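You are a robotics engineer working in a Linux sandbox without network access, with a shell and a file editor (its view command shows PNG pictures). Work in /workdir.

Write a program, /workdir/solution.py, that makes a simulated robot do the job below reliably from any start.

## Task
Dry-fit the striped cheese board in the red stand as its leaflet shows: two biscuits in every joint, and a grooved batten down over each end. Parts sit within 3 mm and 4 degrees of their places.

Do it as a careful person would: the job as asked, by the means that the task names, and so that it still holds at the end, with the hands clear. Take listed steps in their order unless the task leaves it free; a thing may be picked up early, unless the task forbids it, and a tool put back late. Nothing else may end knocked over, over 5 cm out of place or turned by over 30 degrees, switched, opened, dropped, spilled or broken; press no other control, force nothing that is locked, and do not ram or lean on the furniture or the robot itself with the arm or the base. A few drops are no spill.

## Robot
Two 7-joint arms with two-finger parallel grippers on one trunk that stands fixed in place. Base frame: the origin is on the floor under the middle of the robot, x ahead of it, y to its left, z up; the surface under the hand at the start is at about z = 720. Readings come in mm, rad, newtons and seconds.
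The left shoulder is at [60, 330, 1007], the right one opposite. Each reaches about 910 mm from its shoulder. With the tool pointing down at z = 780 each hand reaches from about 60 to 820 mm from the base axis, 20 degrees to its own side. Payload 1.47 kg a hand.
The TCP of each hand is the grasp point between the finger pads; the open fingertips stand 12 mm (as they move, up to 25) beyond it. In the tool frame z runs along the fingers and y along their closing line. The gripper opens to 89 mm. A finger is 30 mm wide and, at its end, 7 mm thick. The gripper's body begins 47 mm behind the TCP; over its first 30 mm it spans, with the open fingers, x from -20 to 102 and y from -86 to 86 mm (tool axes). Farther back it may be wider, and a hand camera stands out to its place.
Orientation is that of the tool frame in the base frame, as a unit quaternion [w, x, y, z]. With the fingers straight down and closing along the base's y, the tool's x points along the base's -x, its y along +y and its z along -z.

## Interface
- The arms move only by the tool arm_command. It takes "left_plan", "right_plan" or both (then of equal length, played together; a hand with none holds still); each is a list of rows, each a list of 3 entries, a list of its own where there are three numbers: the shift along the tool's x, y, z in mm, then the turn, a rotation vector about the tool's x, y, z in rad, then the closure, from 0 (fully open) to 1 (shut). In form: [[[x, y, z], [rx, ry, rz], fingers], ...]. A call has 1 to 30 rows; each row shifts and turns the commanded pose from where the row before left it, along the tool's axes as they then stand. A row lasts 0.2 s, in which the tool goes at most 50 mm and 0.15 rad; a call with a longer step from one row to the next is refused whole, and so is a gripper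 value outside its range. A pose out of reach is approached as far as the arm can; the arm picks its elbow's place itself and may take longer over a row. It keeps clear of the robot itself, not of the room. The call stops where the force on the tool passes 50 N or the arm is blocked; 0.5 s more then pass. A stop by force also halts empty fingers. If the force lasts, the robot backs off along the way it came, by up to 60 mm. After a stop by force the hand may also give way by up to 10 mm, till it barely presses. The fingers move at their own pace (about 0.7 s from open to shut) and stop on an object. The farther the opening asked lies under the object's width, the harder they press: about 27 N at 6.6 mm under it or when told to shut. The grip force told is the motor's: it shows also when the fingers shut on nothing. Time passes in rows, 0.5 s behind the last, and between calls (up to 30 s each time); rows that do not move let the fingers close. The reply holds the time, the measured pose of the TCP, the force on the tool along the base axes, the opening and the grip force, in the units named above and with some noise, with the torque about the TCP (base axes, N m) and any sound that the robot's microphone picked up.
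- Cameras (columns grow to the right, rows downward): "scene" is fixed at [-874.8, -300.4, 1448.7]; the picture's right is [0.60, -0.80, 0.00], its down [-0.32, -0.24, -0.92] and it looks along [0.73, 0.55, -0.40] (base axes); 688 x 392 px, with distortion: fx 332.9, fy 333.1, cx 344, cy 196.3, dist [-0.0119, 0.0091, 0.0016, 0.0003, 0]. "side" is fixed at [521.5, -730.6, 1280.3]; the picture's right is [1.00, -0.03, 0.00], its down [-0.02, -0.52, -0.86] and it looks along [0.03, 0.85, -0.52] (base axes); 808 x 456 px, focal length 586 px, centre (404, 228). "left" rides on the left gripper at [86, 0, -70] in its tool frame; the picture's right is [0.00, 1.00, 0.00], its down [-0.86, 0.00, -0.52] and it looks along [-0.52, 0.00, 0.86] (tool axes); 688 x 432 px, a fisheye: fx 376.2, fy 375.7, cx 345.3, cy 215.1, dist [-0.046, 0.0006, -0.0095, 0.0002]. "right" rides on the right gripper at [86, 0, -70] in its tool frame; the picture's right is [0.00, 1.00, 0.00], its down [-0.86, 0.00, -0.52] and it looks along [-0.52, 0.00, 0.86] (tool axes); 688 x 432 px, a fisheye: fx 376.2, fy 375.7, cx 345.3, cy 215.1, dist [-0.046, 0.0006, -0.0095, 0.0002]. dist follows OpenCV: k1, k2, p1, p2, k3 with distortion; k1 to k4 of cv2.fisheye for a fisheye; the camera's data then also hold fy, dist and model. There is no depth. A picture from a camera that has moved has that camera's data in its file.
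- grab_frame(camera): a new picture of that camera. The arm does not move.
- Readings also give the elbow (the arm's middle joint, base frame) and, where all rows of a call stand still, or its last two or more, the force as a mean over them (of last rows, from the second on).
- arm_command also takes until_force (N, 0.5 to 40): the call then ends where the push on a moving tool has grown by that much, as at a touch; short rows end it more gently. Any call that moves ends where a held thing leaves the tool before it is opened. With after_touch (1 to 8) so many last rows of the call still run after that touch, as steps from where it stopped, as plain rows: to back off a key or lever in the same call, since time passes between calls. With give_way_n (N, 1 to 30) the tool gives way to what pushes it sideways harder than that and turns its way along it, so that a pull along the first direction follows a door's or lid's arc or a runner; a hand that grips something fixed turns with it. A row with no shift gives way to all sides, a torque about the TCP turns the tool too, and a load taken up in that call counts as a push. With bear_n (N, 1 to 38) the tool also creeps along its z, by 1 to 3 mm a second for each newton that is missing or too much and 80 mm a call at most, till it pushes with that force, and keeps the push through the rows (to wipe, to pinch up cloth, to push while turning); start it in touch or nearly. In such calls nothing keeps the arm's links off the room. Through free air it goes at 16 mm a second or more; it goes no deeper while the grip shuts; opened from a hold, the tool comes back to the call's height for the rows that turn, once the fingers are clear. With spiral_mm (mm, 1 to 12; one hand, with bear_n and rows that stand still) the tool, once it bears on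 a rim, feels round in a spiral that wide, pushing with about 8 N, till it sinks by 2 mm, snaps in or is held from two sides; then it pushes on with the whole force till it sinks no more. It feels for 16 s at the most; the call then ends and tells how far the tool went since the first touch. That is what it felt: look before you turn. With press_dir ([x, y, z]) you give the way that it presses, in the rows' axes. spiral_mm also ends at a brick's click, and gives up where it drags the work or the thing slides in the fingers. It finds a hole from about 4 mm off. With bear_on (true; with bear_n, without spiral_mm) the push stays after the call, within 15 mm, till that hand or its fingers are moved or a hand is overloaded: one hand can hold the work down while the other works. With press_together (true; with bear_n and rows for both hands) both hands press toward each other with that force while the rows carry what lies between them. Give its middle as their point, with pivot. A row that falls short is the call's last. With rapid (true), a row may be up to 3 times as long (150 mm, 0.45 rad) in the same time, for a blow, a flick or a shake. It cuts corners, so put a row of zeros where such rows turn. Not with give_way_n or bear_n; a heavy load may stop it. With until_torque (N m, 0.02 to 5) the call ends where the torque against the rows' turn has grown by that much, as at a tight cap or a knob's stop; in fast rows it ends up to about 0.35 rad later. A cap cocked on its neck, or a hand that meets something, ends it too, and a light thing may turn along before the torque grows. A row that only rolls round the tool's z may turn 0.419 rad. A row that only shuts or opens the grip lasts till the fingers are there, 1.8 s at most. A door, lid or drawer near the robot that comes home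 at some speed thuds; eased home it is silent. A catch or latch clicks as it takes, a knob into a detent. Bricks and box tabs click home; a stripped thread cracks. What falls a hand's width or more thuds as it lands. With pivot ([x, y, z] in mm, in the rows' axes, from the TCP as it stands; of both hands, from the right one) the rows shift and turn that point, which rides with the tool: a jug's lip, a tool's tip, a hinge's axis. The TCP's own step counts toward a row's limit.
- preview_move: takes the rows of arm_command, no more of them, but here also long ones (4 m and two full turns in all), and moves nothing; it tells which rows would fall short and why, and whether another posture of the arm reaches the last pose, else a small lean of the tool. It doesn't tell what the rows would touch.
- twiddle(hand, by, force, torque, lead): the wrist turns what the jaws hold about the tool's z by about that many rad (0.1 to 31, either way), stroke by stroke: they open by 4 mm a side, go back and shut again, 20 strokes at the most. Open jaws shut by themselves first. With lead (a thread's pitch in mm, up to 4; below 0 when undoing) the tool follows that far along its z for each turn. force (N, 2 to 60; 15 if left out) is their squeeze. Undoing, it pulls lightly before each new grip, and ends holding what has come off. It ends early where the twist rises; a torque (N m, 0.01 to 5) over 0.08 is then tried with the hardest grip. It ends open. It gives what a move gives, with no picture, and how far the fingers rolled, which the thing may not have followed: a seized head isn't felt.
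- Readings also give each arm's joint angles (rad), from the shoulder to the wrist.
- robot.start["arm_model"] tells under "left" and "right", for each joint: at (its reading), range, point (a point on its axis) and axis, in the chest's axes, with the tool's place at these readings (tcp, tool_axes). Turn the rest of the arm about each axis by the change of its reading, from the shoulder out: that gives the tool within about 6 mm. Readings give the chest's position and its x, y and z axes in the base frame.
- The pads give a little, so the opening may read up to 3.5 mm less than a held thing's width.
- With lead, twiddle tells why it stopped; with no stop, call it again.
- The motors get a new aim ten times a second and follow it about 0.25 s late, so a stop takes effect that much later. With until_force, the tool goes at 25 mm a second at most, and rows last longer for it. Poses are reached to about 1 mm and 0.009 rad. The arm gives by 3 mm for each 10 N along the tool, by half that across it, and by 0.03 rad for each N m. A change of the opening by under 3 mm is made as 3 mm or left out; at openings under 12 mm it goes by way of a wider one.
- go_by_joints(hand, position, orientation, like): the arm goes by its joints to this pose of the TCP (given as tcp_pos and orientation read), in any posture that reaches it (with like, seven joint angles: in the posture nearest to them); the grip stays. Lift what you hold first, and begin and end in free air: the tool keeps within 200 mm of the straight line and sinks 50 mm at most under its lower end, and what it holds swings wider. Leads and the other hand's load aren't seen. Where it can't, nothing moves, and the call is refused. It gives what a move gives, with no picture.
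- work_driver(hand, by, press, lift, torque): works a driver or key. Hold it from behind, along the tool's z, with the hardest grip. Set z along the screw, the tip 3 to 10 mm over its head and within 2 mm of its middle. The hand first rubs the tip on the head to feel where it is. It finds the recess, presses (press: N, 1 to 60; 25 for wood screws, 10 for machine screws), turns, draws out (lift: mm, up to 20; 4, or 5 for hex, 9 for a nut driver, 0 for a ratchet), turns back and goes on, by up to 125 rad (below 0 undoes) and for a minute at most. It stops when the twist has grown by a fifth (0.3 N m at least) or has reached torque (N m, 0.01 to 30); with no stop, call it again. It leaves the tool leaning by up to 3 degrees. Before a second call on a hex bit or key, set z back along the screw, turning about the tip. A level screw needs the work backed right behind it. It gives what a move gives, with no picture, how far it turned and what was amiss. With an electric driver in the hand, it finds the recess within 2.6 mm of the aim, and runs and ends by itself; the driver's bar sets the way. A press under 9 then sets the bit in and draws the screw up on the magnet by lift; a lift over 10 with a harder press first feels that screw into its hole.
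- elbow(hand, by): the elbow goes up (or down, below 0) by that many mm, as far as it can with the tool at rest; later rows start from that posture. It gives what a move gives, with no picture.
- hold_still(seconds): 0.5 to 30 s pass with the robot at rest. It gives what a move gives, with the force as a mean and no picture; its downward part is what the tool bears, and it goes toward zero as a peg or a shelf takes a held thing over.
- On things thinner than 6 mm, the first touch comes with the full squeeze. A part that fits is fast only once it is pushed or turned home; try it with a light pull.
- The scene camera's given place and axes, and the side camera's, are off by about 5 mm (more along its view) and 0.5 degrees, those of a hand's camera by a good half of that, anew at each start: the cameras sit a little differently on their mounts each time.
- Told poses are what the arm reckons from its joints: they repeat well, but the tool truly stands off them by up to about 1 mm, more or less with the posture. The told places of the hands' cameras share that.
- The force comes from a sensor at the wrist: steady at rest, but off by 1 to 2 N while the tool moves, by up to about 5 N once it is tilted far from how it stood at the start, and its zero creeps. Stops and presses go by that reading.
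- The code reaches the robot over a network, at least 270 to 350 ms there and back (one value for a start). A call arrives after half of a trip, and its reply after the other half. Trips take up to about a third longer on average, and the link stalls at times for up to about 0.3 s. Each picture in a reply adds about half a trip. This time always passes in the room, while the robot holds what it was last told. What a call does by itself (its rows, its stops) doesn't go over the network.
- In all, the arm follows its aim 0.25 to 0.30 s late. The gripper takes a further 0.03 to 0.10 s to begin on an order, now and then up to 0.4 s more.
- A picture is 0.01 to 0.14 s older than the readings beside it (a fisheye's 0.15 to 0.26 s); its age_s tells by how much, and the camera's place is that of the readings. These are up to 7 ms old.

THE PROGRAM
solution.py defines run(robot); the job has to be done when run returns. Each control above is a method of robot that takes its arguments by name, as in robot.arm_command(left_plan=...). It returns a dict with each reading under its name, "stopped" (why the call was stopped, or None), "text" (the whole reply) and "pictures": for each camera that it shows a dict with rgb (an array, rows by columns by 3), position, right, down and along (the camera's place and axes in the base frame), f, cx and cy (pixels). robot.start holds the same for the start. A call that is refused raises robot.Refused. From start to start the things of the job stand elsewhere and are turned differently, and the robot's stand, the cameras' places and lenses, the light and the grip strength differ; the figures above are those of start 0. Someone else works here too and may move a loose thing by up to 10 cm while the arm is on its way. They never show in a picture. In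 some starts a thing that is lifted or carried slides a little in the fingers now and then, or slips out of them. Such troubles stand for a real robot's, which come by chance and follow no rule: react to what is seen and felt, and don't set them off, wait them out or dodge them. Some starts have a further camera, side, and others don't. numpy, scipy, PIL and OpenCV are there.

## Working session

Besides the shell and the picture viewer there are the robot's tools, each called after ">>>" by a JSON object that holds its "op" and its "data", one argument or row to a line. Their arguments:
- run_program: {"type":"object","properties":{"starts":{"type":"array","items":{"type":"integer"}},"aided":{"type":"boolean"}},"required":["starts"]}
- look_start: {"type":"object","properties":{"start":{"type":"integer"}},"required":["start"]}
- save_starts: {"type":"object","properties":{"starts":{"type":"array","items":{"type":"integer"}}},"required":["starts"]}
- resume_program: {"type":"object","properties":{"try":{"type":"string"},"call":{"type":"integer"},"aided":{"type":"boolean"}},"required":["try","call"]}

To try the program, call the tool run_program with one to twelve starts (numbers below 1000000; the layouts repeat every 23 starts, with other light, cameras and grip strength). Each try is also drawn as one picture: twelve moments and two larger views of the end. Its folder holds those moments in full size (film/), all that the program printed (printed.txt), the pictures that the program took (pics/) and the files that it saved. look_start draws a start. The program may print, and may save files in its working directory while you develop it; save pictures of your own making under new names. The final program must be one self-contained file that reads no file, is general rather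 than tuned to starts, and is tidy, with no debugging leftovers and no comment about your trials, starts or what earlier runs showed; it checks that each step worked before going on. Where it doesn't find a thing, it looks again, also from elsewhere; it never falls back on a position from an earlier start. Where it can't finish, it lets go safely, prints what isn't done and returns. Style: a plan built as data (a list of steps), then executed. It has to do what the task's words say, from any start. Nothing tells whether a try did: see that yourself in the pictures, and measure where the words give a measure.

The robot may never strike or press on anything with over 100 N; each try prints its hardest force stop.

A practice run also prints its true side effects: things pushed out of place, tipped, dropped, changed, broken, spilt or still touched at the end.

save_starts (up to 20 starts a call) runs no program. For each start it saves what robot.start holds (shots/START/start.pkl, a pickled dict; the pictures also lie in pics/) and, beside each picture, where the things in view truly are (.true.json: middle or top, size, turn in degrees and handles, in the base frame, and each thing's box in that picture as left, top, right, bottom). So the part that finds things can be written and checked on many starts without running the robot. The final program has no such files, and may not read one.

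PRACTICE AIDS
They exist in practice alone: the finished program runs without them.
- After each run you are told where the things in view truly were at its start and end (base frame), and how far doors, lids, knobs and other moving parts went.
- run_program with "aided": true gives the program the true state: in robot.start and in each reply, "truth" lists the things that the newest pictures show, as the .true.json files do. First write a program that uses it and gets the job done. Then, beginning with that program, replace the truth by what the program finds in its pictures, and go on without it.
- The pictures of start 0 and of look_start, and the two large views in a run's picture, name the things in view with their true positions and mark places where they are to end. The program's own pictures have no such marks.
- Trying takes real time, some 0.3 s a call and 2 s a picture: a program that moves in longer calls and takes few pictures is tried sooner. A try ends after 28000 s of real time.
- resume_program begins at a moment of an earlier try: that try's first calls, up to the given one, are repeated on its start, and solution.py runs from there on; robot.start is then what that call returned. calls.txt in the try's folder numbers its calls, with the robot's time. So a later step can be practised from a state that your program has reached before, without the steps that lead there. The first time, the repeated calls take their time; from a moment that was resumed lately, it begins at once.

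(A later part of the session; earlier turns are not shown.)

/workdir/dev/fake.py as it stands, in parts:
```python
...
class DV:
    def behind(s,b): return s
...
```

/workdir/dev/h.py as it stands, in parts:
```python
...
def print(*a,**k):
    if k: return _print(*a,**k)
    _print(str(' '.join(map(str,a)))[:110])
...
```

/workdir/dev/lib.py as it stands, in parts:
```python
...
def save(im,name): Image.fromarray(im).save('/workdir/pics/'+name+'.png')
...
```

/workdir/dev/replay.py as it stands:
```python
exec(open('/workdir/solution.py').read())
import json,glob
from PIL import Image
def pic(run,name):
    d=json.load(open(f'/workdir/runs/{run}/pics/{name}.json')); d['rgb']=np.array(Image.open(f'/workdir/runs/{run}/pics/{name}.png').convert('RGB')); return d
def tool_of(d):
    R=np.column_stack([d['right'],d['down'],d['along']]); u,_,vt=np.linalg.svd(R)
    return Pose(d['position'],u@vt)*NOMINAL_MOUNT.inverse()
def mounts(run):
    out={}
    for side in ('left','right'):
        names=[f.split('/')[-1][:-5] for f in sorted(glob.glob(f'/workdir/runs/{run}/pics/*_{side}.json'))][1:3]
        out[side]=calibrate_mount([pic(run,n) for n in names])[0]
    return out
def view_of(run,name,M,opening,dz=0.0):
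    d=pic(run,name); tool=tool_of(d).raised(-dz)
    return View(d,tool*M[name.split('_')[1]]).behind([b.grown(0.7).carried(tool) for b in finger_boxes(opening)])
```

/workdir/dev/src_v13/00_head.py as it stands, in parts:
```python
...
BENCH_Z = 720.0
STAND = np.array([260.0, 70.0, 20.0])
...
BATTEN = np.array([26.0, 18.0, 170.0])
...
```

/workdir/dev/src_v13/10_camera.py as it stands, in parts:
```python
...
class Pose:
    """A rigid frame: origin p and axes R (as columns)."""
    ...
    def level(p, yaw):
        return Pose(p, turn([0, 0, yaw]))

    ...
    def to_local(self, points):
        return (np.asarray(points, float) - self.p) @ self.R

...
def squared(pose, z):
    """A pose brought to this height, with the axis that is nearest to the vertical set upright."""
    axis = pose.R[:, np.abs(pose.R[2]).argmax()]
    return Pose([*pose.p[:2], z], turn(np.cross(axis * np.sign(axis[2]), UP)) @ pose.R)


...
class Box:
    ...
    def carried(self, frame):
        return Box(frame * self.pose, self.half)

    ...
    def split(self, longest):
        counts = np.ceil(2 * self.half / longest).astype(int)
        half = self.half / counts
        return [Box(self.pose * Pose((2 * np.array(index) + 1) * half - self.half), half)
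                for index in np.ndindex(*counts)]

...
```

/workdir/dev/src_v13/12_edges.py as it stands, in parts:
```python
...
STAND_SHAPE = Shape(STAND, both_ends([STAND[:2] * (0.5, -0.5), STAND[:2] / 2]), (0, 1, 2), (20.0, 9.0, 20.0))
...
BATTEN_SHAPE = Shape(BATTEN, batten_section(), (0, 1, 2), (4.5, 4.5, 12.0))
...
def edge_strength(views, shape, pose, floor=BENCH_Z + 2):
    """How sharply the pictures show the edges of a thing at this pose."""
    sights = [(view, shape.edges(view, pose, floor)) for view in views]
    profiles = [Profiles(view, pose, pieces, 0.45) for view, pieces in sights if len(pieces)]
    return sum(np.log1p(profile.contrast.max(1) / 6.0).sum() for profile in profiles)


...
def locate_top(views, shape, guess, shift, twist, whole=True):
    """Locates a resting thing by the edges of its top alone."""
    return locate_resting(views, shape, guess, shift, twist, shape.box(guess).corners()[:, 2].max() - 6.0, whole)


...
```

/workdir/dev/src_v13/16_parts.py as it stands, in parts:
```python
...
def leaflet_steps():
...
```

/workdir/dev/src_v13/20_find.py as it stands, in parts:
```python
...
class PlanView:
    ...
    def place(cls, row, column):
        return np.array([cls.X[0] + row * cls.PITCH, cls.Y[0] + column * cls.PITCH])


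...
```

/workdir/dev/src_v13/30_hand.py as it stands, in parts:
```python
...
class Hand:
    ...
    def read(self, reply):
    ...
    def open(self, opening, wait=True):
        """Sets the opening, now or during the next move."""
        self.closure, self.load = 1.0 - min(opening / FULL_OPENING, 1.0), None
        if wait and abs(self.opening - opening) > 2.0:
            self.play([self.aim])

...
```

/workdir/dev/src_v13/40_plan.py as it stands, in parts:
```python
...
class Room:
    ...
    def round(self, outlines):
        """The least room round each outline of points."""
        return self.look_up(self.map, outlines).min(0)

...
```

View /workdir/runs/039_start122/film.png

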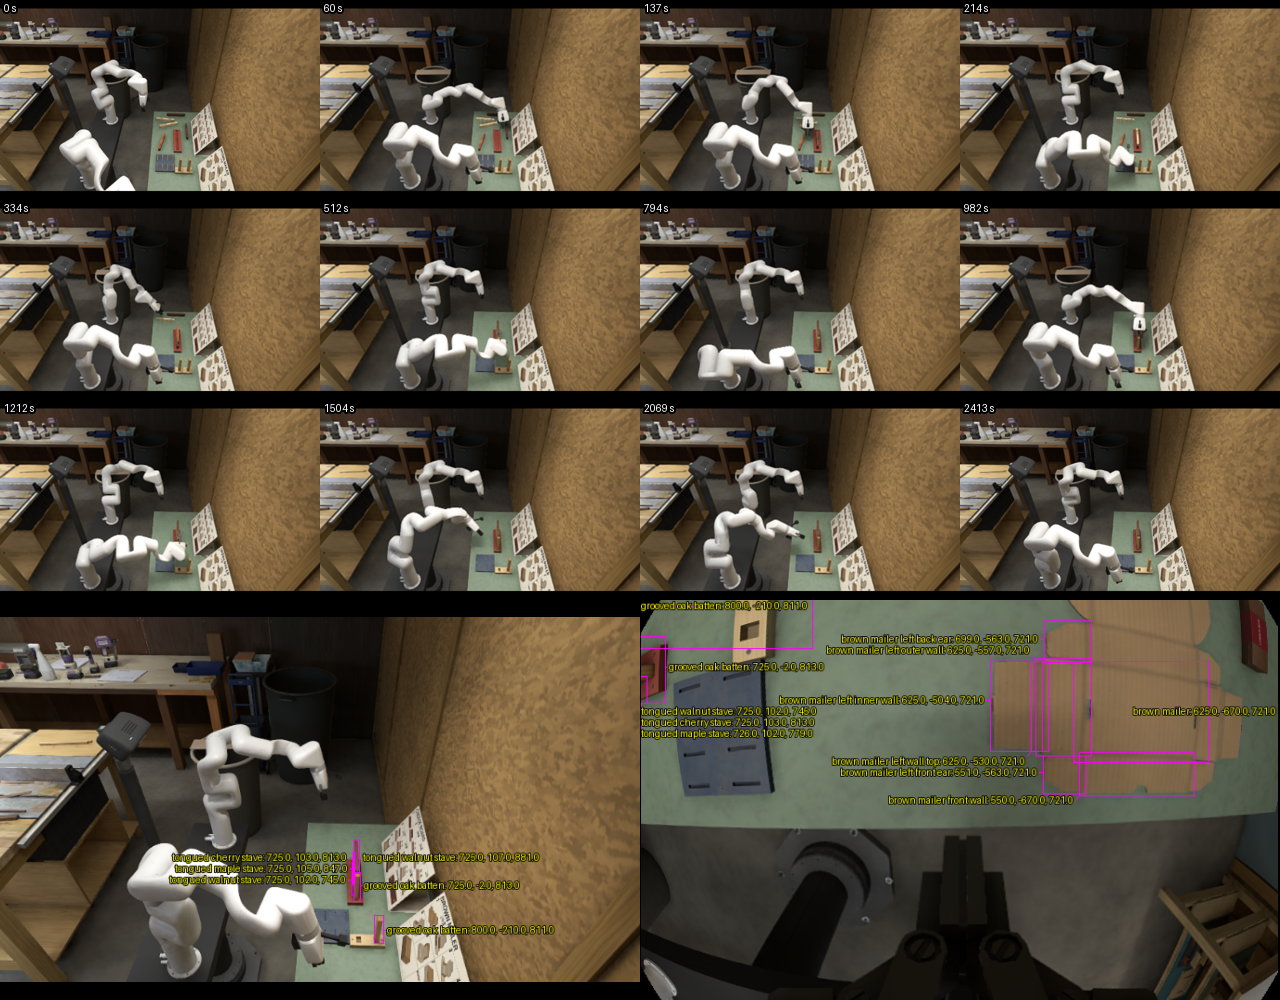

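```bash
cd /workdir; python3 - <<'E'
from PIL import Image, ImageDraw
names="286_left 289_right 291_right 297_right 311_right 313_right 326_right 328_right 340_right 343_right 347_right 349_right".split()
W,H=516,324
im=Image.new('RGB',(W*3,H*4))
for i,n in enumerate(names):
    p=Image.open(f'runs/039_start122/pics/{n}.png').convert('RGB').resize((W,H))
    ImageDraw.Draw(p).text((5,5),n,fill=(255,255,0))
    im.paste(p,((i%3)*W,(i//3)*H))
im.save('pics/m.png')
E
sed -n 285,352p runs/039_start122/calls.txt | awk '{printf "%s:%s:%s  ", $1,$2,$4}'; grep -n "def locate_in_stand" -A22 src/*.py | cut -d- -f2- | cut -c1-170; grep -n "def locate_top" -A22 src/*.py | cut -c1-190
```

```text
285:520.4:arm_command  286:524.1:arm_command  287:525.4:arm_command  288:526.5:arm_command  289:528.0:arm_command  290:529.7:arm_command  291:531.4:arm_command  292:533.7:arm_command  293:534.9:arm_command  294:536.3:arm_command  295:537.9:arm_command  296:538.2:grab_frame  297:540.4:arm_command  298:540.8:grab_frame  299:542.9:arm_command  300:544.4:arm_command  301:548.1:arm_command  302:548.5:grab_frame  303:551.2:arm_command  304:551.5:grab_frame  305:554.7:arm_command  306:556.1:arm_command  307:558.2:arm_command  308:558.5:grab_frame  309:561.2:arm_command  310:561.5:grab_frame  311:568.5:arm_command  312:568.9:grab_frame  313:572.0:arm_command  314:572.4:grab_frame  315:575.9:arm_command  316:578.4:arm_command  317:578.7:grab_frame  318:581.2:arm_command  319:581.6:grab_frame  320:593.0:arm_command  321:594.2:arm_command  322:595.6:elbow  323:598.5:go_by_joints  324:603.0:arm_command  325:603.5:grab_frame  326:607.9:arm_command  327:609.1:elbow  328:610.8:go_by_joints  329:614.3:arm_command  330:614.7:grab_frame  331:618.0:arm_command  332:618.4:grab_frame  333:626.8:arm_command  334:630.9:arm_command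  335:633.7:arm_command  336:635.0:arm_command  337:636.3:arm_command  338:638.0:arm_command  339:639.4:arm_command  340:642.9:arm_command  341:643.3:grab_frame  342:645.6:arm_command  343:646.8:elbow  344:650.4:go_by_joints  345:653.1:arm_command  346:653.5:grab_frame  347:656.5:arm_command  348:658.6:arm_command  349:659.0:grab_frame  350:661.7:arm_command  351:662.0:grab_frame  352:668.8:arm_command  src/12_edges.py:260:def locate_in_stand(view, shape, place):
261-    """Locates a stave or batten that may be well off its place along the board."""
262-    fits = [locate_top([view], shape, place * Pose([along, 0, 0]), (8.0, 4.0, 4.0), 0.03) for along in (0, -14, 14)]
263-    marks = SLOTTED_STAVE if shape is STAVE_SHAPE else shape
264-    return max(fits, key=lambda fit: edge_strength([view], marks, fit[0], place.p[2] + shape.half[2] - 6.0))
265-
266-
267-def locate_held(view, shape, expected):
268-    """Locates a gripped thing, which can only have slid in the plane of the finger pads. The camera sees just the tip
269-    of a biscuit and the upper end of a batten."""
270-    if shape is BISCUIT_SHAPE:
271-        pose, share = locate([view], shape, expected, [8, 0, 0, 0, 0, 0], [4, 0.5, 0.3, 0.003, 0.003, 0.005])
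272-        return pose if share > 0.4 else expected, 1.0
273-    if shape is BATTEN_SHAPE:
274-        views, guesses = [view.uncovered()], [expected.raised(-drop) for drop in range(0, 50, 8)]
275-        poses = [locate(views, BATTEN_END, guess, [8, 0, 4, 0, 0, 0], [4, 0.5, 4, 0.002, 0.002, 0.01])[0]
276-                 for guess in guesses]
277-        pose = max(poses, key=lambda pose: edge_strength(views, BATTEN_END, pose))
278-        return locate(views, BATTEN_RIM, pose, np.zeros(6), [1, 0.5, 1, 0.002, 0.002, 0.01])
279-    leeway = [5, 0.5, 3, 0.003, 0.003, 0.005]
280-    fits = [locate([view], shape, expected.raised(-drop), [along, 0.6, up, 0, 0, 0], leeway, whole=along < 10)
281-            for drop, along, up in ((0, 10, 9), (0, 2, 9), (0, 1, 1.5), (6, 1, 1.5))]
282-    # An edge in the background may pass for the stave's end, but not for the ends of its slots.
src/12_edges.py:243:def locate_top(views, shape, guess, shift, twist, whole=True):
src/12_edges.py-244-    """Locates a resting thing by the edges of its top alone."""
src/12_edges.py-245-    return locate_resting(views, shape, guess, shift, twist, shape.box(guess).corners()[:, 2].max() - 6.0, whole)
src/12_edges.py-246-
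src/12_edges.py-247-
src/12_edges.py-248-def is_shifted_lengthwise(view, shape, pose):
src/12_edges.py-249-    """Whether a stave only seems to be at this pose: its sides are, but neither end stands out as they do."""
src/12_edges.py-250-    if shape is not STAVE_SHAPE:
src/12_edges.py-251-        return False
src/12_edges.py-252-    pieces = shape.edges(view, pose, pose.p[2] + STAVE[2] / 2 - 6.0)
src/12_edges.py-253-    profiles = Profiles(view, pose, pieces, 0.6)
src/12_edges.py-254-    contrast, seen, along = profiles.contrast.max(1), profiles.seen.any(1), pieces[:, 0, 0] / (STAVE[0] / 2)
src/12_edges.py-255-    sides, *ends = (np.median(contrast[seen & wanted]) if np.sum(seen & wanted) > 2 else 0.0
src/12_edges.py-256-                    for wanted in (abs(along) < 0.99, np.isclose(along, 1), np.isclose(along, -1)))
src/12_edges.py-257-    return max(ends) < 0.4 * (sides + 1.0)
src/12_edges.py-258-
src/12_edges.py-259-
src/12_edges.py-260-def locate_in_stand(view, shape, place):
src/12_edges.py-261-    """Locates a stave or batten that may be well off its place along the board."""
src/12_edges.py-262-    fits = [locate_top([view], shape, place * Pose([along, 0, 0]), (8.0, 4.0, 4.0), 0.03) for along in (0, -14, 14)]
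src/12_edges.py-263-    marks = SLOTTED_STAVE if shape is STAVE_SHAPE else shape
src/12_edges.py-264-    return max(fits, key=lambda fit: edge_strength([view], marks, fit[0], place.p[2] + shape.half[2] - 6.0))
src/12_edges.py-265-
```

View /workdir/pics/m.png

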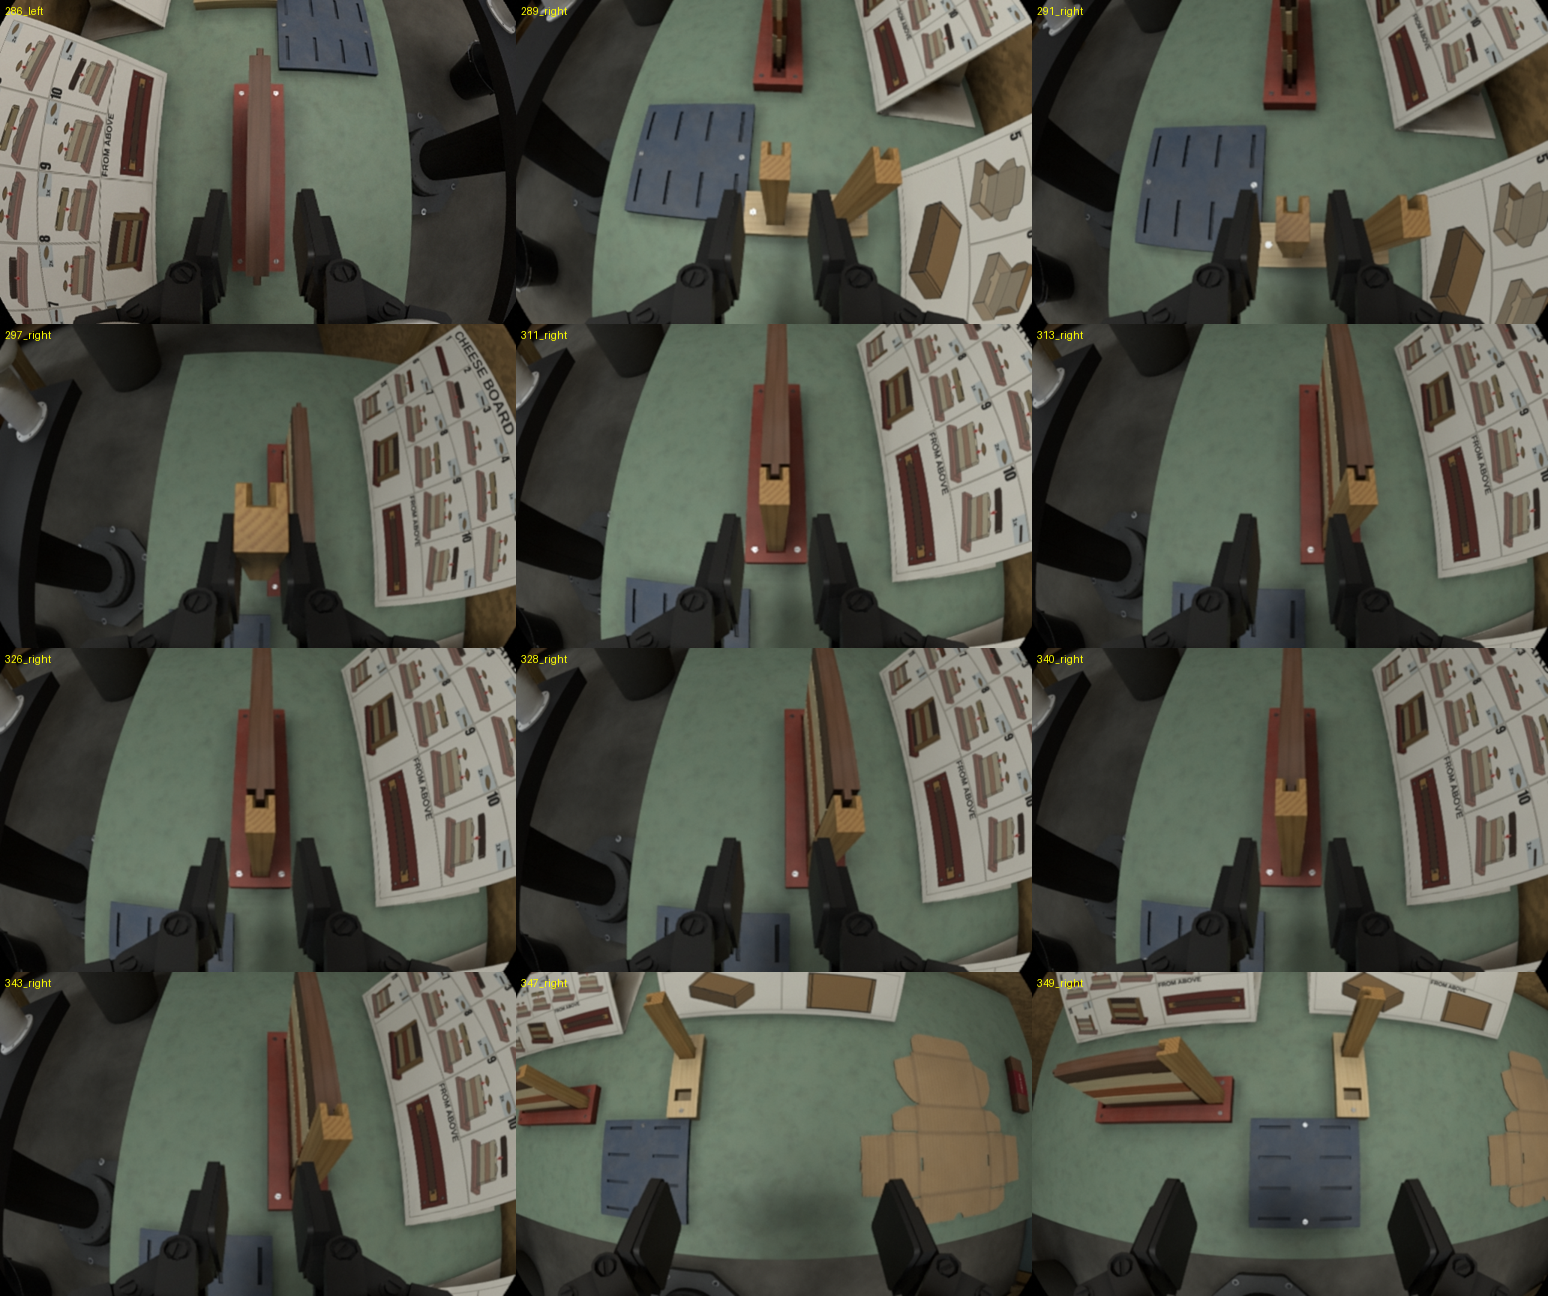

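```bash
cd /workdir; sed -n 1,245p src/12_edges.py
```

```text
# ---------------------------------------------------------------- fitting shapes to the edges in pictures

EDGE_NOISE = 0.25  # pixels


def facing(pieces, eye):
    """Edge pieces (middle, half span, outward direction) with that direction made square to the line of sight."""
    normal = np.cross(pieces[:, 1], pieces[:, 0] - eye)
    normal /= np.linalg.norm(normal, axis=1, keepdims=True)
    normal *= np.where(np.sum(normal * pieces[:, 2], axis=1) < 0, -1.0, 1.0)[:, None]
    return np.stack([pieces[:, 0], pieces[:, 1], normal], axis=1)


def cut_edge(start, end, count, *directions):
    """An edge as short pieces: rows of middle, half span and the directions given."""
    ends = np.linspace(start, end, count + 1)
    return [[(a + b) / 2, (b - a) / 2, *directions] for a, b in zip(ends, ends[1:])]


class Shape:
    """A prism: its section runs anticlockwise in the first two of the axes named, and piece tells how long the
    pieces of its edges are along each of its own axes."""

    def __init__(self, size, section, axes, piece):
        self.half = np.array(size, float) / 2
        rise = UP * self.half[axes[2]]
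        corners = np.array([[*point, 0.0] for point in section])
        sides = np.roll(corners, -1, axis=0) - corners
        sides /= np.linalg.norm(sides, axis=1, keepdims=True)
        normals = np.cross(sides, UP)
        sharp = np.sum(sides * np.roll(sides, 1, axis=0), axis=1) < 0.8
        pieces = []
        for i, (corner, side, normal) in enumerate(zip(corners, sides, normals)):
            j = (i + 1) % len(corners)
            start, end = corner + side * sharp[i], corners[j] - side * sharp[j]
            for way in (1, -1):
                count = math.ceil(np.linalg.norm(end - start) / piece[axes[np.abs(side).argmax()]])
                pieces += cut_edge(start + way * rise, end + way * rise, count, normal, way * UP)
            if sharp[i] and np.cross(sides[i - 1], side)[2] > 0:
                count = math.ceil(2 * rise[2] / piece[axes[2]])
                pieces += cut_edge(corner - rise + UP, corner + rise - UP, count, normal, normals[i - 1])
        self.pieces = np.array(pieces)[..., np.argsort(axes)]

    def box(self, pose):
        return Box(pose, self.half)

    def only(self, wanted):
        """The shape with just those edge pieces whose middles pass a test."""
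        shape = copy.copy(self)
        shape.pieces = self.pieces[wanted(*self.pieces[:, 0].T)]
        return shape

    def marked(self, pieces):
        """The shape with further edge pieces."""
        shape = copy.copy(self)
        shape.pieces = np.concatenate([self.pieces, pieces])
        return shape

    def edges(self, view, pose, floor):
        """The pieces that border a face turned to the camera and lie above the floor."""
        eye = pose.to_local(view.camera.p)
        middle, span, first, second = self.pieces.transpose(1, 0, 2)
        sight = (eye - middle) / np.linalg.norm(eye - middle, axis=1, keepdims=True)
        shown = np.maximum(np.sum(first * sight, axis=1), np.sum(second * sight, axis=1)) > 0.2
        shown &= pose.to_base(middle)[:, 2] > floor
        return facing(np.stack([middle, span, first + second], axis=1)[shown], eye)


def both_ends(half_section):
    return [*half_section, *[(-u, -v) for u, v in half_section]]


def stave_section():
    (x, y), (tip, tongue) = STAVE[:2] / 2, (STAVE[0] / 2 + TONGUE[0], TONGUE[1] / 2)
    return both_ends([(x, -y), (x, -tongue), (tip, -tongue), (tip, tongue), (x, tongue), (x, y)])


def slot_ends():
    """The edge pieces at the ends of a stave's slots, above and below."""
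    pieces, across = [], np.array([0, SLOT[1] / 2, 0])
    for slot, end, face in itertools.product((-1, 1), (-1, 1), (UP, -UP)):
        middle = face * STAVE[2] / 2 + [slot * SLOT_OFFSET + end * SLOT[0] / 2, 0, 0]
        pieces += cut_edge(middle - across, middle + across, 2, face, face)
    return pieces


def biscuit_section():
    x, z = BISCUIT[[0, 2]] / 2
    radius = (x * x + z * z) / (2 * z)
    angles = np.linspace(1, -1, 9)[:-1] * math.asin(x / radius)
    return both_ends([(radius * math.sin(a), radius * math.cos(a) + z - radius) for a in angles])


def batten_section():
    (x, y), lip, floor, groove = BATTEN[:2] / 2, BATTEN[0] / 2 - LIP_CHAMFER, BATTEN[0] / 2 - GROOVE[0], GROOVE[1] / 2
    return [(lip, y), (-x, y), (-x, -y), (lip, -y), (lip, -groove), (floor, -groove), (floor, groove), (lip, groove)]


STAND_SHAPE = Shape(STAND, both_ends([STAND[:2] * (0.5, -0.5), STAND[:2] / 2]), (0, 1, 2), (20.0, 9.0, 20.0))
STAVE_SHAPE = Shape(STAVE + [2 * TONGUE[0], 0, 0], stave_section(), (0, 1, 2), (12.0, 2.5, 12.0))
SLOTTED_STAVE = STAVE_SHAPE.marked(slot_ends())
BISCUIT_SHAPE = Shape(BISCUIT, biscuit_section(), (0, 2, 1), (10.0, 4.0, 10.0))
BATTEN_SHAPE = Shape(BATTEN, batten_section(), (0, 1, 2), (4.5, 4.5, 12.0))
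BATTEN_OUTLINE = Shape(BATTEN, both_ends([BATTEN[:2] * (0.5, -0.5), BATTEN[:2] / 2]), (0, 1, 2), (4.5, 4.5, 12.0))
BATTEN_END = BATTEN_SHAPE.only(lambda x, y, z: z > BATTEN[2] / 2 - 1)
BATTEN_RIM = BATTEN_END.only(lambda x, y, z: (x < 1 - BATTEN[0] / 2) | (abs(y) > BATTEN[1] / 2 - 1))  # the sharp edges


class Profiles:
    """Colour contrast across each edge piece, as a function of the offset from it."""

    STEP = 0.15

    def __init__(self, view, pose, pieces, reach, brighter_outside=False):
        self.view, self.pieces = view, pieces
        self.middle = pose.to_base(pieces[:, 0])
        span, self.normal = pieces[:, 1] @ pose.R.T, pieces[:, 2] @ pose.R.T
        margin = 8
        count = int(reach / self.STEP) + margin
        offsets = np.arange(-count, count + 1) * self.STEP
        along = np.linspace(-0.92, 0.92, 13)
        points = (self.middle[:, None, None] + along[:, None, None] * span[:, None, None]
                  + offsets[:, None] * self.normal[:, None, None])
        colours, seen = view.sample(points)
        slope = gaussian_filter1d(colours.mean(1), 2.5, axis=1, order=1) / self.STEP
        contrast = np.maximum(slope.sum(2), 0) / 1.7 if brighter_outside else np.linalg.norm(slope, axis=2)
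        self.seen = minimum_filter1d(seen.all(1), 9, axis=1)[:, margin:-margin]
        self.contrast = contrast[:, margin:-margin] * self.seen
        self.offsets = offsets[margin:-margin]

    def support(self, shifts):
        """How well the pieces lie on edges when they are offset by each row of shifts."""
        value = np.log1p(self.contrast / 6.0)
        index = np.clip(np.round((shifts - self.offsets[0]) / self.STEP).astype(int), 0, len(self.offsets) - 1)
        return value[np.arange(len(value)), index].sum(-1)

    def peaks(self, least=3.0):
        """The pieces that show an edge, and the pixel at which each shows it."""
        c = self.contrast
        is_peak = np.zeros(c.shape, bool)
        is_peak[:, 1:-1] = ((c[:, 1:-1] >= c[:, :-2]) & (c[:, 1:-1] > c[:, 2:])
                            & self.seen[:, :-2] & self.seen[:, 2:])
        weighted = c * is_peak * np.exp(-(self.offsets / self.offsets[-1]) ** 2)
        rows = np.flatnonzero(weighted.max(1) > least)
        best = weighted[rows].argmax(1)
        before, top, after = (c[rows, best + k] for k in (-1, 0, 1))
        offset = self.offsets[best] + self.STEP * 0.5 * (before - after) / (before - 2 * top + after - 1e-9)
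        return self.pieces[rows], self.view.project(self.middle[rows] + offset[:, None] * self.normal[rows])

    def in_sight(self):
        return self.pieces[self.seen[:, len(self.offsets) // 2]]


def edge_gaps(view, camera, pose, pieces, pixels):
    """Distance in pixels by which found edges lie outside the projected pieces."""
    middle = pieces[:, 0]
    a, b, c = view.project(pose.to_base([middle, middle + 0.05 * pieces[:, 1], middle + 0.2 * pieces[:, 2]]), camera)
    across = (b - a)[:, ::-1] * [1, -1]
    across /= np.linalg.norm(across, axis=1, keepdims=True) + 1e-12
    across *= np.sign(np.sum(across * (c - a), axis=1))[:, None]
    return np.sum(across * (pixels - a), axis=1)


def solve(gaps, leeway):
    """Robust least squares: the parameters, each held near zero by its leeway, that close the gaps."""
    leeway = np.asarray(leeway, float)

    def residuals(x):
        gap = gaps(x * leeway) / EDGE_NOISE
        return np.concatenate([np.sign(gap) * 2.0 * np.sqrt(np.log1p(gap * gap / 4.0) + 1e-12), x])

    plain = least_squares(lambda x: np.concatenate([gaps(x * leeway) / EDGE_NOISE, x]),
                          np.zeros(len(leeway)), loss="soft_l1", f_scale=2.0, max_nfev=25).x
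    return least_squares(residuals, plain, max_nfev=25).x * leeway


def best_step(sights, pose, slack, size):
    """Coarse search, within the slack, for the shift and turn with most edge support."""
    counts = np.minimum(np.ceil(slack / np.repeat([0.6, 0.6 / size], 3)), [45, 20, 20, 20, 20, 20]).astype(int)
    steps = np.stack(np.meshgrid(*[np.linspace(-s, s, 2 * n + 1) for s, n in zip(slack, counts)]), -1).reshape(-1, 6)
    score = -0.3 * np.sum((steps / np.maximum(slack, 1e-9)) ** 2, axis=1)
    for view, pieces in sights:
        effect = np.hstack([pieces[:, 2], np.cross(pieces[:, 0], pieces[:, 2])])
        score += Profiles(view, pose, pieces, (np.abs(effect) @ slack).max() + 1.0).support(steps @ effect.T)
    return steps[score.argmax()]


def locate(views, shape, guess, slack, leeway, floor=BENCH_Z + 2, whole=True):
    """Moves a guessed pose onto the edges seen.

    Slack is how far to search and leeway how far the guess is trusted, as shifts and turns in its own axes.
    Returns the pose and the share of the edges in sight that were found, lengthwise or crosswise, whichever is less.
    Unless the whole pose is asked for, the ends may be out of sight.
    """
    def sights(pose):
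        pairs = [(view, shape.edges(view, pose, floor)) for view in views]
        return [(view, pieces) for view, pieces in pairs if len(pieces)]

    slack = np.array(slack, float)
    step = best_step(sights(guess), guess, slack, shape.half.max())
    for reach in (1.5, 1.2, 0.9):
        pose, searched = guess.nudged(step), step * (slack > 0)
        profiles = [Profiles(view, pose, pieces, reach) for view, pieces in sights(pose)]
        found = [(profile.view, *profile.peaks()) for profile in profiles]
        if not found:
            return guess, 0.0

        def gaps(x):
            moved = guess.nudged(searched + x[:6])
            return np.concatenate([edge_gaps(view, view.camera, moved, pieces, pixels) - x[6]
                                   for view, pieces, pixels in found])

        change = solve(gaps, [*leeway, 0.2])
        step = searched + change[:6]
    matched = np.concatenate([pieces for _, pieces, _ in found])[np.abs(gaps(change)) < 1.2]
    in_sight = np.concatenate([profile.in_sight() for profile in profiles])
    found, sought = (np.bincount(np.abs(pieces[:, 1, 0]) > 1e-6, minlength=2) for pieces in (matched, in_sight))
    crosswise, lengthwise = found / np.maximum(sought, 1)
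    if not whole and (crosswise < 0.4 or sought[0] < 2):
        return guess.nudged(step * [0, 1, 1, 1, 1, 1]), lengthwise * (sought[1] > 5)
    return guess.nudged(step), min(crosswise, lengthwise)


def best_fit(fits):
    return max(fits, key=lambda fit: fit[1])


def edge_strength(views, shape, pose, floor=BENCH_Z + 2):
    """How sharply the pictures show the edges of a thing at this pose."""
    sights = [(view, shape.edges(view, pose, floor)) for view in views]
    profiles = [Profiles(view, pose, pieces, 0.45) for view, pieces in sights if len(pieces)]
    return sum(np.log1p(profile.contrast.max(1) / 6.0).sum() for profile in profiles)


def locate_resting(views, shape, guess, shift, twist, floor=BENCH_Z + 2, whole=True):
    """Locates a thing that rests at a known height and may only be shifted, and twisted about the vertical."""
    upright = np.abs(guess.R[2]) > 0.7
    slack = [*np.where(upright, 0.0, shift), *np.where(upright, twist, 0.0)]
    leeway = [*np.where(upright, 1.0, 2.0), *np.where(upright, max(twist, 0.004) / 2, 0.002)]
    return locate(views, shape, guess, slack, leeway, floor, whole)


def locate_top(views, shape, guess, shift, twist, whole=True):
    """Locates a resting thing by the edges of its top alone."""
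    return locate_resting(views, shape, guess, shift, twist, shape.box(guess).corners()[:, 2].max() - 6.0, whole)
```

```bash
cd /workdir; cat src/16_parts.py | head -150; grep -n "def leaflet_steps" -A25 src/*.py | cut -c1-170; cat dev/fits.py
```

```text
# ---------------------------------------------------------------- the parts and the leaflet

@dataclass(eq=False)
class Kind:
    """A kind of part and how it is handled."""
    name: str
    wood: str
    shape: Shape
    symmetries: tuple  # the axes about which a half turn leaves it the same
    leans: tuple  # of the tool toward its far end, in degrees, best first
    spots: tuple  # for the fingertips, best first: how far along it and how far down its sides
    slack_axis: int  # about which it may be tilted a little as it goes in
    travel: float  # how far it goes down into its joint
    push: float  # the force that seats it, in N

    @property
    def outline(self):
        """Its shape without what tells its sides apart."""
        return BATTEN_OUTLINE if self.shape is BATTEN_SHAPE else self.shape


def stave_kind(name, wood, symmetries):
    spots = tuple((along, 19.0) for along in (0, -15, 15, -30, 30, -45))
    return Kind(name, wood, STAVE_SHAPE, symmetries, (38, 44, 50, 56, 30), spots, 0, POCKET[2], 8.0)


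BOTTOM_STAVE = stave_kind("slotted walnut stave", "walnut", (2,))
TOP_STAVE = stave_kind("plain walnut stave", "walnut", (2,))
MAPLE_STAVE = stave_kind("maple stave", "maple", (0, 1, 2))
CHERRY_STAVE = stave_kind("cherry stave", "cherry", (0, 1, 2))
OVAL_BISCUIT = Kind("biscuit", "beech", BISCUIT_SHAPE, (0, 1, 2), (40, 46, 52, 58, 32, 24), ((3, 9.0),),
                    0, BISCUIT[2] / 2, 4.0)
GROOVED_BATTEN = Kind("batten", "oak", BATTEN_SHAPE, (0,), (42, 36, 48, 54, 30, 60, 68), ((-2, 48), (-2, 60), (-2, 72)),
                      2, BATTEN[2], 8.0)


@dataclass(eq=False)
class Part:
    kind: Kind
    pose: Pose
    free: bool = False  # not in a rack, holder or joint
    fallen: bool = False  # not upright

    @property
    def box(self):
        return self.kind.shape.box(self.pose)

    @property
    def floor(self):
        """The height from which it is in sight."""
        return 2.0 + (BENCH_Z if self.free else HOLDER_Z if self.kind is GROOVED_BATTEN else BENCH_Z + RACK[2] - 1.0)

    def carried(self, frame):
        return Part(self.kind, frame * self.pose)

    def twins(self, axis):
        """Its pose, and that after a half turn about this axis if it would look the same then."""
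        return [self.pose, *[self.pose.half_turned(axis)] * (axis in self.kind.symmetries)]


@dataclass(eq=False)
class Step:
    """One step of the leaflet: a part, at its place in the stand's axes."""
    name: str
    part: Part


def leaflet_steps():
    steps, floor = [], STAND[2] / 2 - POCKET[2]
    for level, kind in enumerate((BOTTOM_STAVE, MAPLE_STAVE, CHERRY_STAVE, MAPLE_STAVE, TOP_STAVE)):
        joint = floor + level * STAVE[2]
        for end, way in (("left", 1), ("right", -1)) if level else ():
            biscuit = Part(OVAL_BISCUIT, Pose([way * SLOT_OFFSET, 0, joint]))
            steps.append(Step(f"{end} biscuit of joint {level}", biscuit))
        steps.append(Step(f"stave {level + 1}, the {kind.name}", Part(kind, Pose([0, 0, joint + STAVE[2] / 2]))))
    batten = Pose([-(STAVE[0] + BATTEN[0]) / 2 - BATTEN_PLAY, 0, floor + BATTEN[2] / 2])
    for end, yaw in (("right", 0.0), ("left", math.pi)):
        steps.append(Step(f"{end} batten", Part(GROOVED_BATTEN, Pose(R=turn(UP * yaw)) * batten)))
    return steps


src/16_parts.py:68:def leaflet_steps():
src/16_parts.py-69-    steps, floor = [], STAND[2] / 2 - POCKET[2]
src/16_parts.py-70-    for level, kind in enumerate((BOTTOM_STAVE, MAPLE_STAVE, CHERRY_STAVE, MAPLE_STAVE, TOP_STAVE)):
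src/16_parts.py-71-        joint = floor + level * STAVE[2]
src/16_parts.py-72-        for end, way in (("left", 1), ("right", -1)) if level else ():
src/16_parts.py-73-            biscuit = Part(OVAL_BISCUIT, Pose([way * SLOT_OFFSET, 0, joint]))
src/16_parts.py-74-            steps.append(Step(f"{end} biscuit of joint {level}", biscuit))
src/16_parts.py-75-        steps.append(Step(f"stave {level + 1}, the {kind.name}", Part(kind, Pose([0, 0, joint + STAVE[2] / 2]))))
src/16_parts.py-76-    batten = Pose([-(STAVE[0] + BATTEN[0]) / 2 - BATTEN_PLAY, 0, floor + BATTEN[2] / 2])
src/16_parts.py-77-    for end, yaw in (("right", 0.0), ("left", math.pi)):
src/16_parts.py-78-        steps.append(Step(f"{end} batten", Part(GROOVED_BATTEN, Pose(R=turn(UP * yaw)) * batten)))
src/16_parts.py-79-    return steps
src/16_parts.py-80-
src/16_parts.py-81-
# dev/fits.py RUN i j ... : overlays of logged fits ; importable helpers
exec(open('/workdir/dev/env.py').read())
SH={'stand':STAND_SHAPE,'stave':STAVE_SHAPE,'biscuit':BISCUIT_SHAPE,'batten':BATTEN_SHAPE}
def loadfits(run):
    d=glob.glob(f'/workdir/runs/{run}')[0]; F=pickle.load(open(d+'/fits.pkl','rb')); fs=runpics(d)
    calls=[int(l.split()[0]) for l in open(d+'/calls.txt') if 'grab_frame' in l]
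    own=sorted(pickle.load(open(d+'/truth.pkl','rb')))
    if len(own)<len(calls): calls=own; fs=fs[-len(own):]
    for f in F:
        f['file']=fs[calls.index(f['n'])] if f['n'] in calls else None
    return F
def fview(f):
    v=View(loadpic(f['file']),Pose(*f['cam'])); 
    if 'clear' in f: c=cv2.imdecode(f['clear'],0).astype(np.float32); v.clear=np.where(c==255,np.inf,2*c).astype(np.float32)
    else: v.clear=np.where(np.unpackbits(f['hidden']).reshape(v.clear.shape),80,np.inf).astype(np.float32)
    return v
def crop(im,v,p,s,w=600,h=700):
    u=v.project(p)*s; x=int(np.clip(u[0]-w/2,0,im.shape[1]-w)); y=int(np.clip(u[1]-h/2,0,max(0,im.shape[0]-h))); return im[y:y+h,x:x+w]
def overlay(F,n,s=2,w=500,h=860):
    im=None
    for f in F:
        if f['n']==n:
            v=fview(f); im=draw(v,Pose(*f['pose']),SH[f['shape']],im,s=s,floor=f['floor']); p=f['pose'][0]
    im=crop(im,v,p,s,w,h).copy(); cv2.putText(im,str(n),(5,20),0,.7,(255,255,0),2); return im
if __name__=='__main__':
    F=loadfits(sys.argv[1]); s=int(os.environ.get('S',2))
    save(hst([overlay(F,int(n),s,int(os.environ.get('W',450)),int(os.environ.get('H',860))) for n in sys.argv[2:]]),'a')
```

```bash
cd /workdir; cat dev/env.py | head -40; cat > /tmp/r122.py <<'E'
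exec(open('/workdir/dev/replay.py').read())
run='039_start122'; M=mounts(run)
stand=Pose.level([725,100,BENCH_Z+STAND[2]/2],math.pi/2)
steps=leaflet_steps(); board=[s.part.carried(stand).box for s in steps[:-1]]
for n in "311_right 313_right 326_right 328_right 340_right 343_right".split():
    v=view_of(run,n,M,46)
    sp,sh=locate_top([v.behind(board)],STAND_SHAPE,stand,(7.0,4.0,0.0),0.015,whole=False)
    axes=squared(sp,stand.p[2]); place=axes*steps[-2].part.pose
    print(n,'stand',np.round(sp.p,1),round(sh,2))
    for al in (0,-14,14):
        p,s=locate_top([v],BATTEN_SHAPE,place*Pose([al,0,0]),(8.,4.,4.),0.03)
        print('    ',al,np.round(place.to_local(p.p),1),round(s,2),round(edge_strength([v],BATTEN_SHAPE,p,place.p[2]+BATTEN[2]/2-6),1), np.round(p.p,1))
E
python3 /tmp/r122.py
```

```text
import sys,glob,pickle,json,os,time; sys.path.insert(0,'/workdir/dev')
from lib import *
np.set_printoptions(precision=2,suppress=True,linewidth=170)
exec(compile(''.join(open(f).read() for f in sorted(glob.glob('/workdir/src/*.py'))),'sol','exec'))
def q2R(q): return Rotation.from_quat([q[1],q[2],q[3],q[0]]).as_matrix()
def runpics(d): return [f for f in sorted(glob.glob(d+'/pics/*.png'),key=lambda f:int(os.path.basename(f).split('_')[0])) if not os.path.basename(f).startswith('000')]
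def base(view,s=2):
    im=view.rgb.copy(); im[...,2]+=40*np.isfinite(view.clear)
    return cv2.resize(np.clip(im,0,255).astype(np.uint8),None,fx=s,fy=s,interpolation=cv2.INTER_CUBIC)
def draw(view,pose,shape,im=None,s=2,c=(0,255,0),floor=722):
    if im is None: im=base(view,s)
    pieces=shape.edges(view,pose,floor)
    a=view.project(pose.to_base(pieces[:,0]-.6*pieces[:,1])); b=view.project(pose.to_base(pieces[:,0]+.6*pieces[:,1]))
    for i in range(len(a)):
        cv2.line(im,tuple((((a[i]+.5)*s-.5)*16).astype(int)),tuple((((b[i]+.5)*s-.5)*16).astype(int)),c,1,cv2.LINE_AA,4)
    return im
def truth(s):
    seen={}
    for f in glob.glob(f'/workdir/shots/{s}/pics/*.true.json'):
        for t in json.load(open(f))['things']: seen[(t['name'],tuple(t['centre']))]=t
    return list(seen.values())
def told(p): return Pose(p['position'],Rotation.from_matrix(np.array([p['right'],p['down'],p['along']]).T).as_matrix())
def mkview(pic,tool,mount,w):
    v=View(pic,tool*mount); v.tool=tool
    return v.behind([b.grown(0.7).carried(tool) for b in finger_boxes(w)])
def logviews(d,n=None):
    y0,log,tr=pickle.load(open('/workdir/runs/'+d+'/log.pkl','rb')); fs=runpics('/workdir/runs/'+d)
    R=[(s,loadpic(f),Pose(rd[s+'_tcp_pos'],q2R(rd[s+'_orientation']))) for f,(s,rd,_) in list(zip(fs,log))[:n]]
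    M={h:calibrate_mount([p for s,p,_ in R if s==h][:2])[0] for h in('left','right')}
    return [mkview(p,t,M[s],88.8) for s,p,t in R]
def show(tag,pose,ref,q):
    d=ref.inverse()*pose; print(tag,'d',d.p,'mrad',(1000*Rotation.from_matrix(d.R).as_rotvec()).round(0),'q %.2f'%q)
311_right stand [725.3 100.8 729.7] 0.92
     0 [1.6 0.7 0.4] 1.0 63.5 [724.7  -1.3 813.4]
     -14 [-13.8   1.1  -0.3] 0.25 29.8 [724.3 -16.7 812.7]
     14 [17.9  0.4 -0.3] 0.5 34.5 [725.   15.  812.7]
313_right stand [724.8 100.8 729.5] 0.86
     0 [ 2.   0.1 -0.6] 1.0 53.3 [725.   -0.9 812.4]
     -14 [-13.9  -0.3  -1.2] 0.38 17.9 [725.3 -16.8 811.8]
     14 [18.  -0.3 -0.8] 0.5 30.1 [725.3  15.1 812.2]
326_right stand [725.4 100.2 729.5] 0.92
     0 [ 0.1 -0.2 -0.7] 1.0 61.8 [725.7  -3.3 812.3]
     -14 [-15.8  -0.2  -0.6] 0.38 27.0 [725.7 -19.3 812.4]
     14 [15.8 -0.2 -0.3] 0.5 33.0 [725.7  12.4 812.7]
328_right stand [724.6 100.7 730.2] 0.86
     0 [ 0.3 -1.5 -0.7] 1.0 52.7 [725.7  -2.7 812.3]
     -14 [-15.7  -1.5  -0.1] 0.42 17.1 [725.7 -18.7 812.9]
     14 [16.  -1.3 -0.3] 0.5 30.4 [725.6  13.  812.7]
340_right stand [725.2 100.6 729.8] 1.0
     0 [ 7.4 -0.6  4. ] 0.94 58.9 [725.8   4.3 817. ]
     -14 [-7.5 -0.3  1. ] 0.4 31.3 [725.6 -10.5 814. ]
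     14 [ 7.4 -0.6  4. ] 0.94 58.8 [725.9   4.3 817. ]
343_right stand [724.5 101.  729.4] 0.88
     0 [ 7.3 -4.1  4.1] 0.83 53.6 [728.2   4.6 817.1]
     -14 [-6.7 -3.1 -1.2] 0.27 14.7 [727.2  -9.4 811.8]
     14 [8.6 4.1 1. ] 0.5 33.8 [720.1   5.9 814. ]
```

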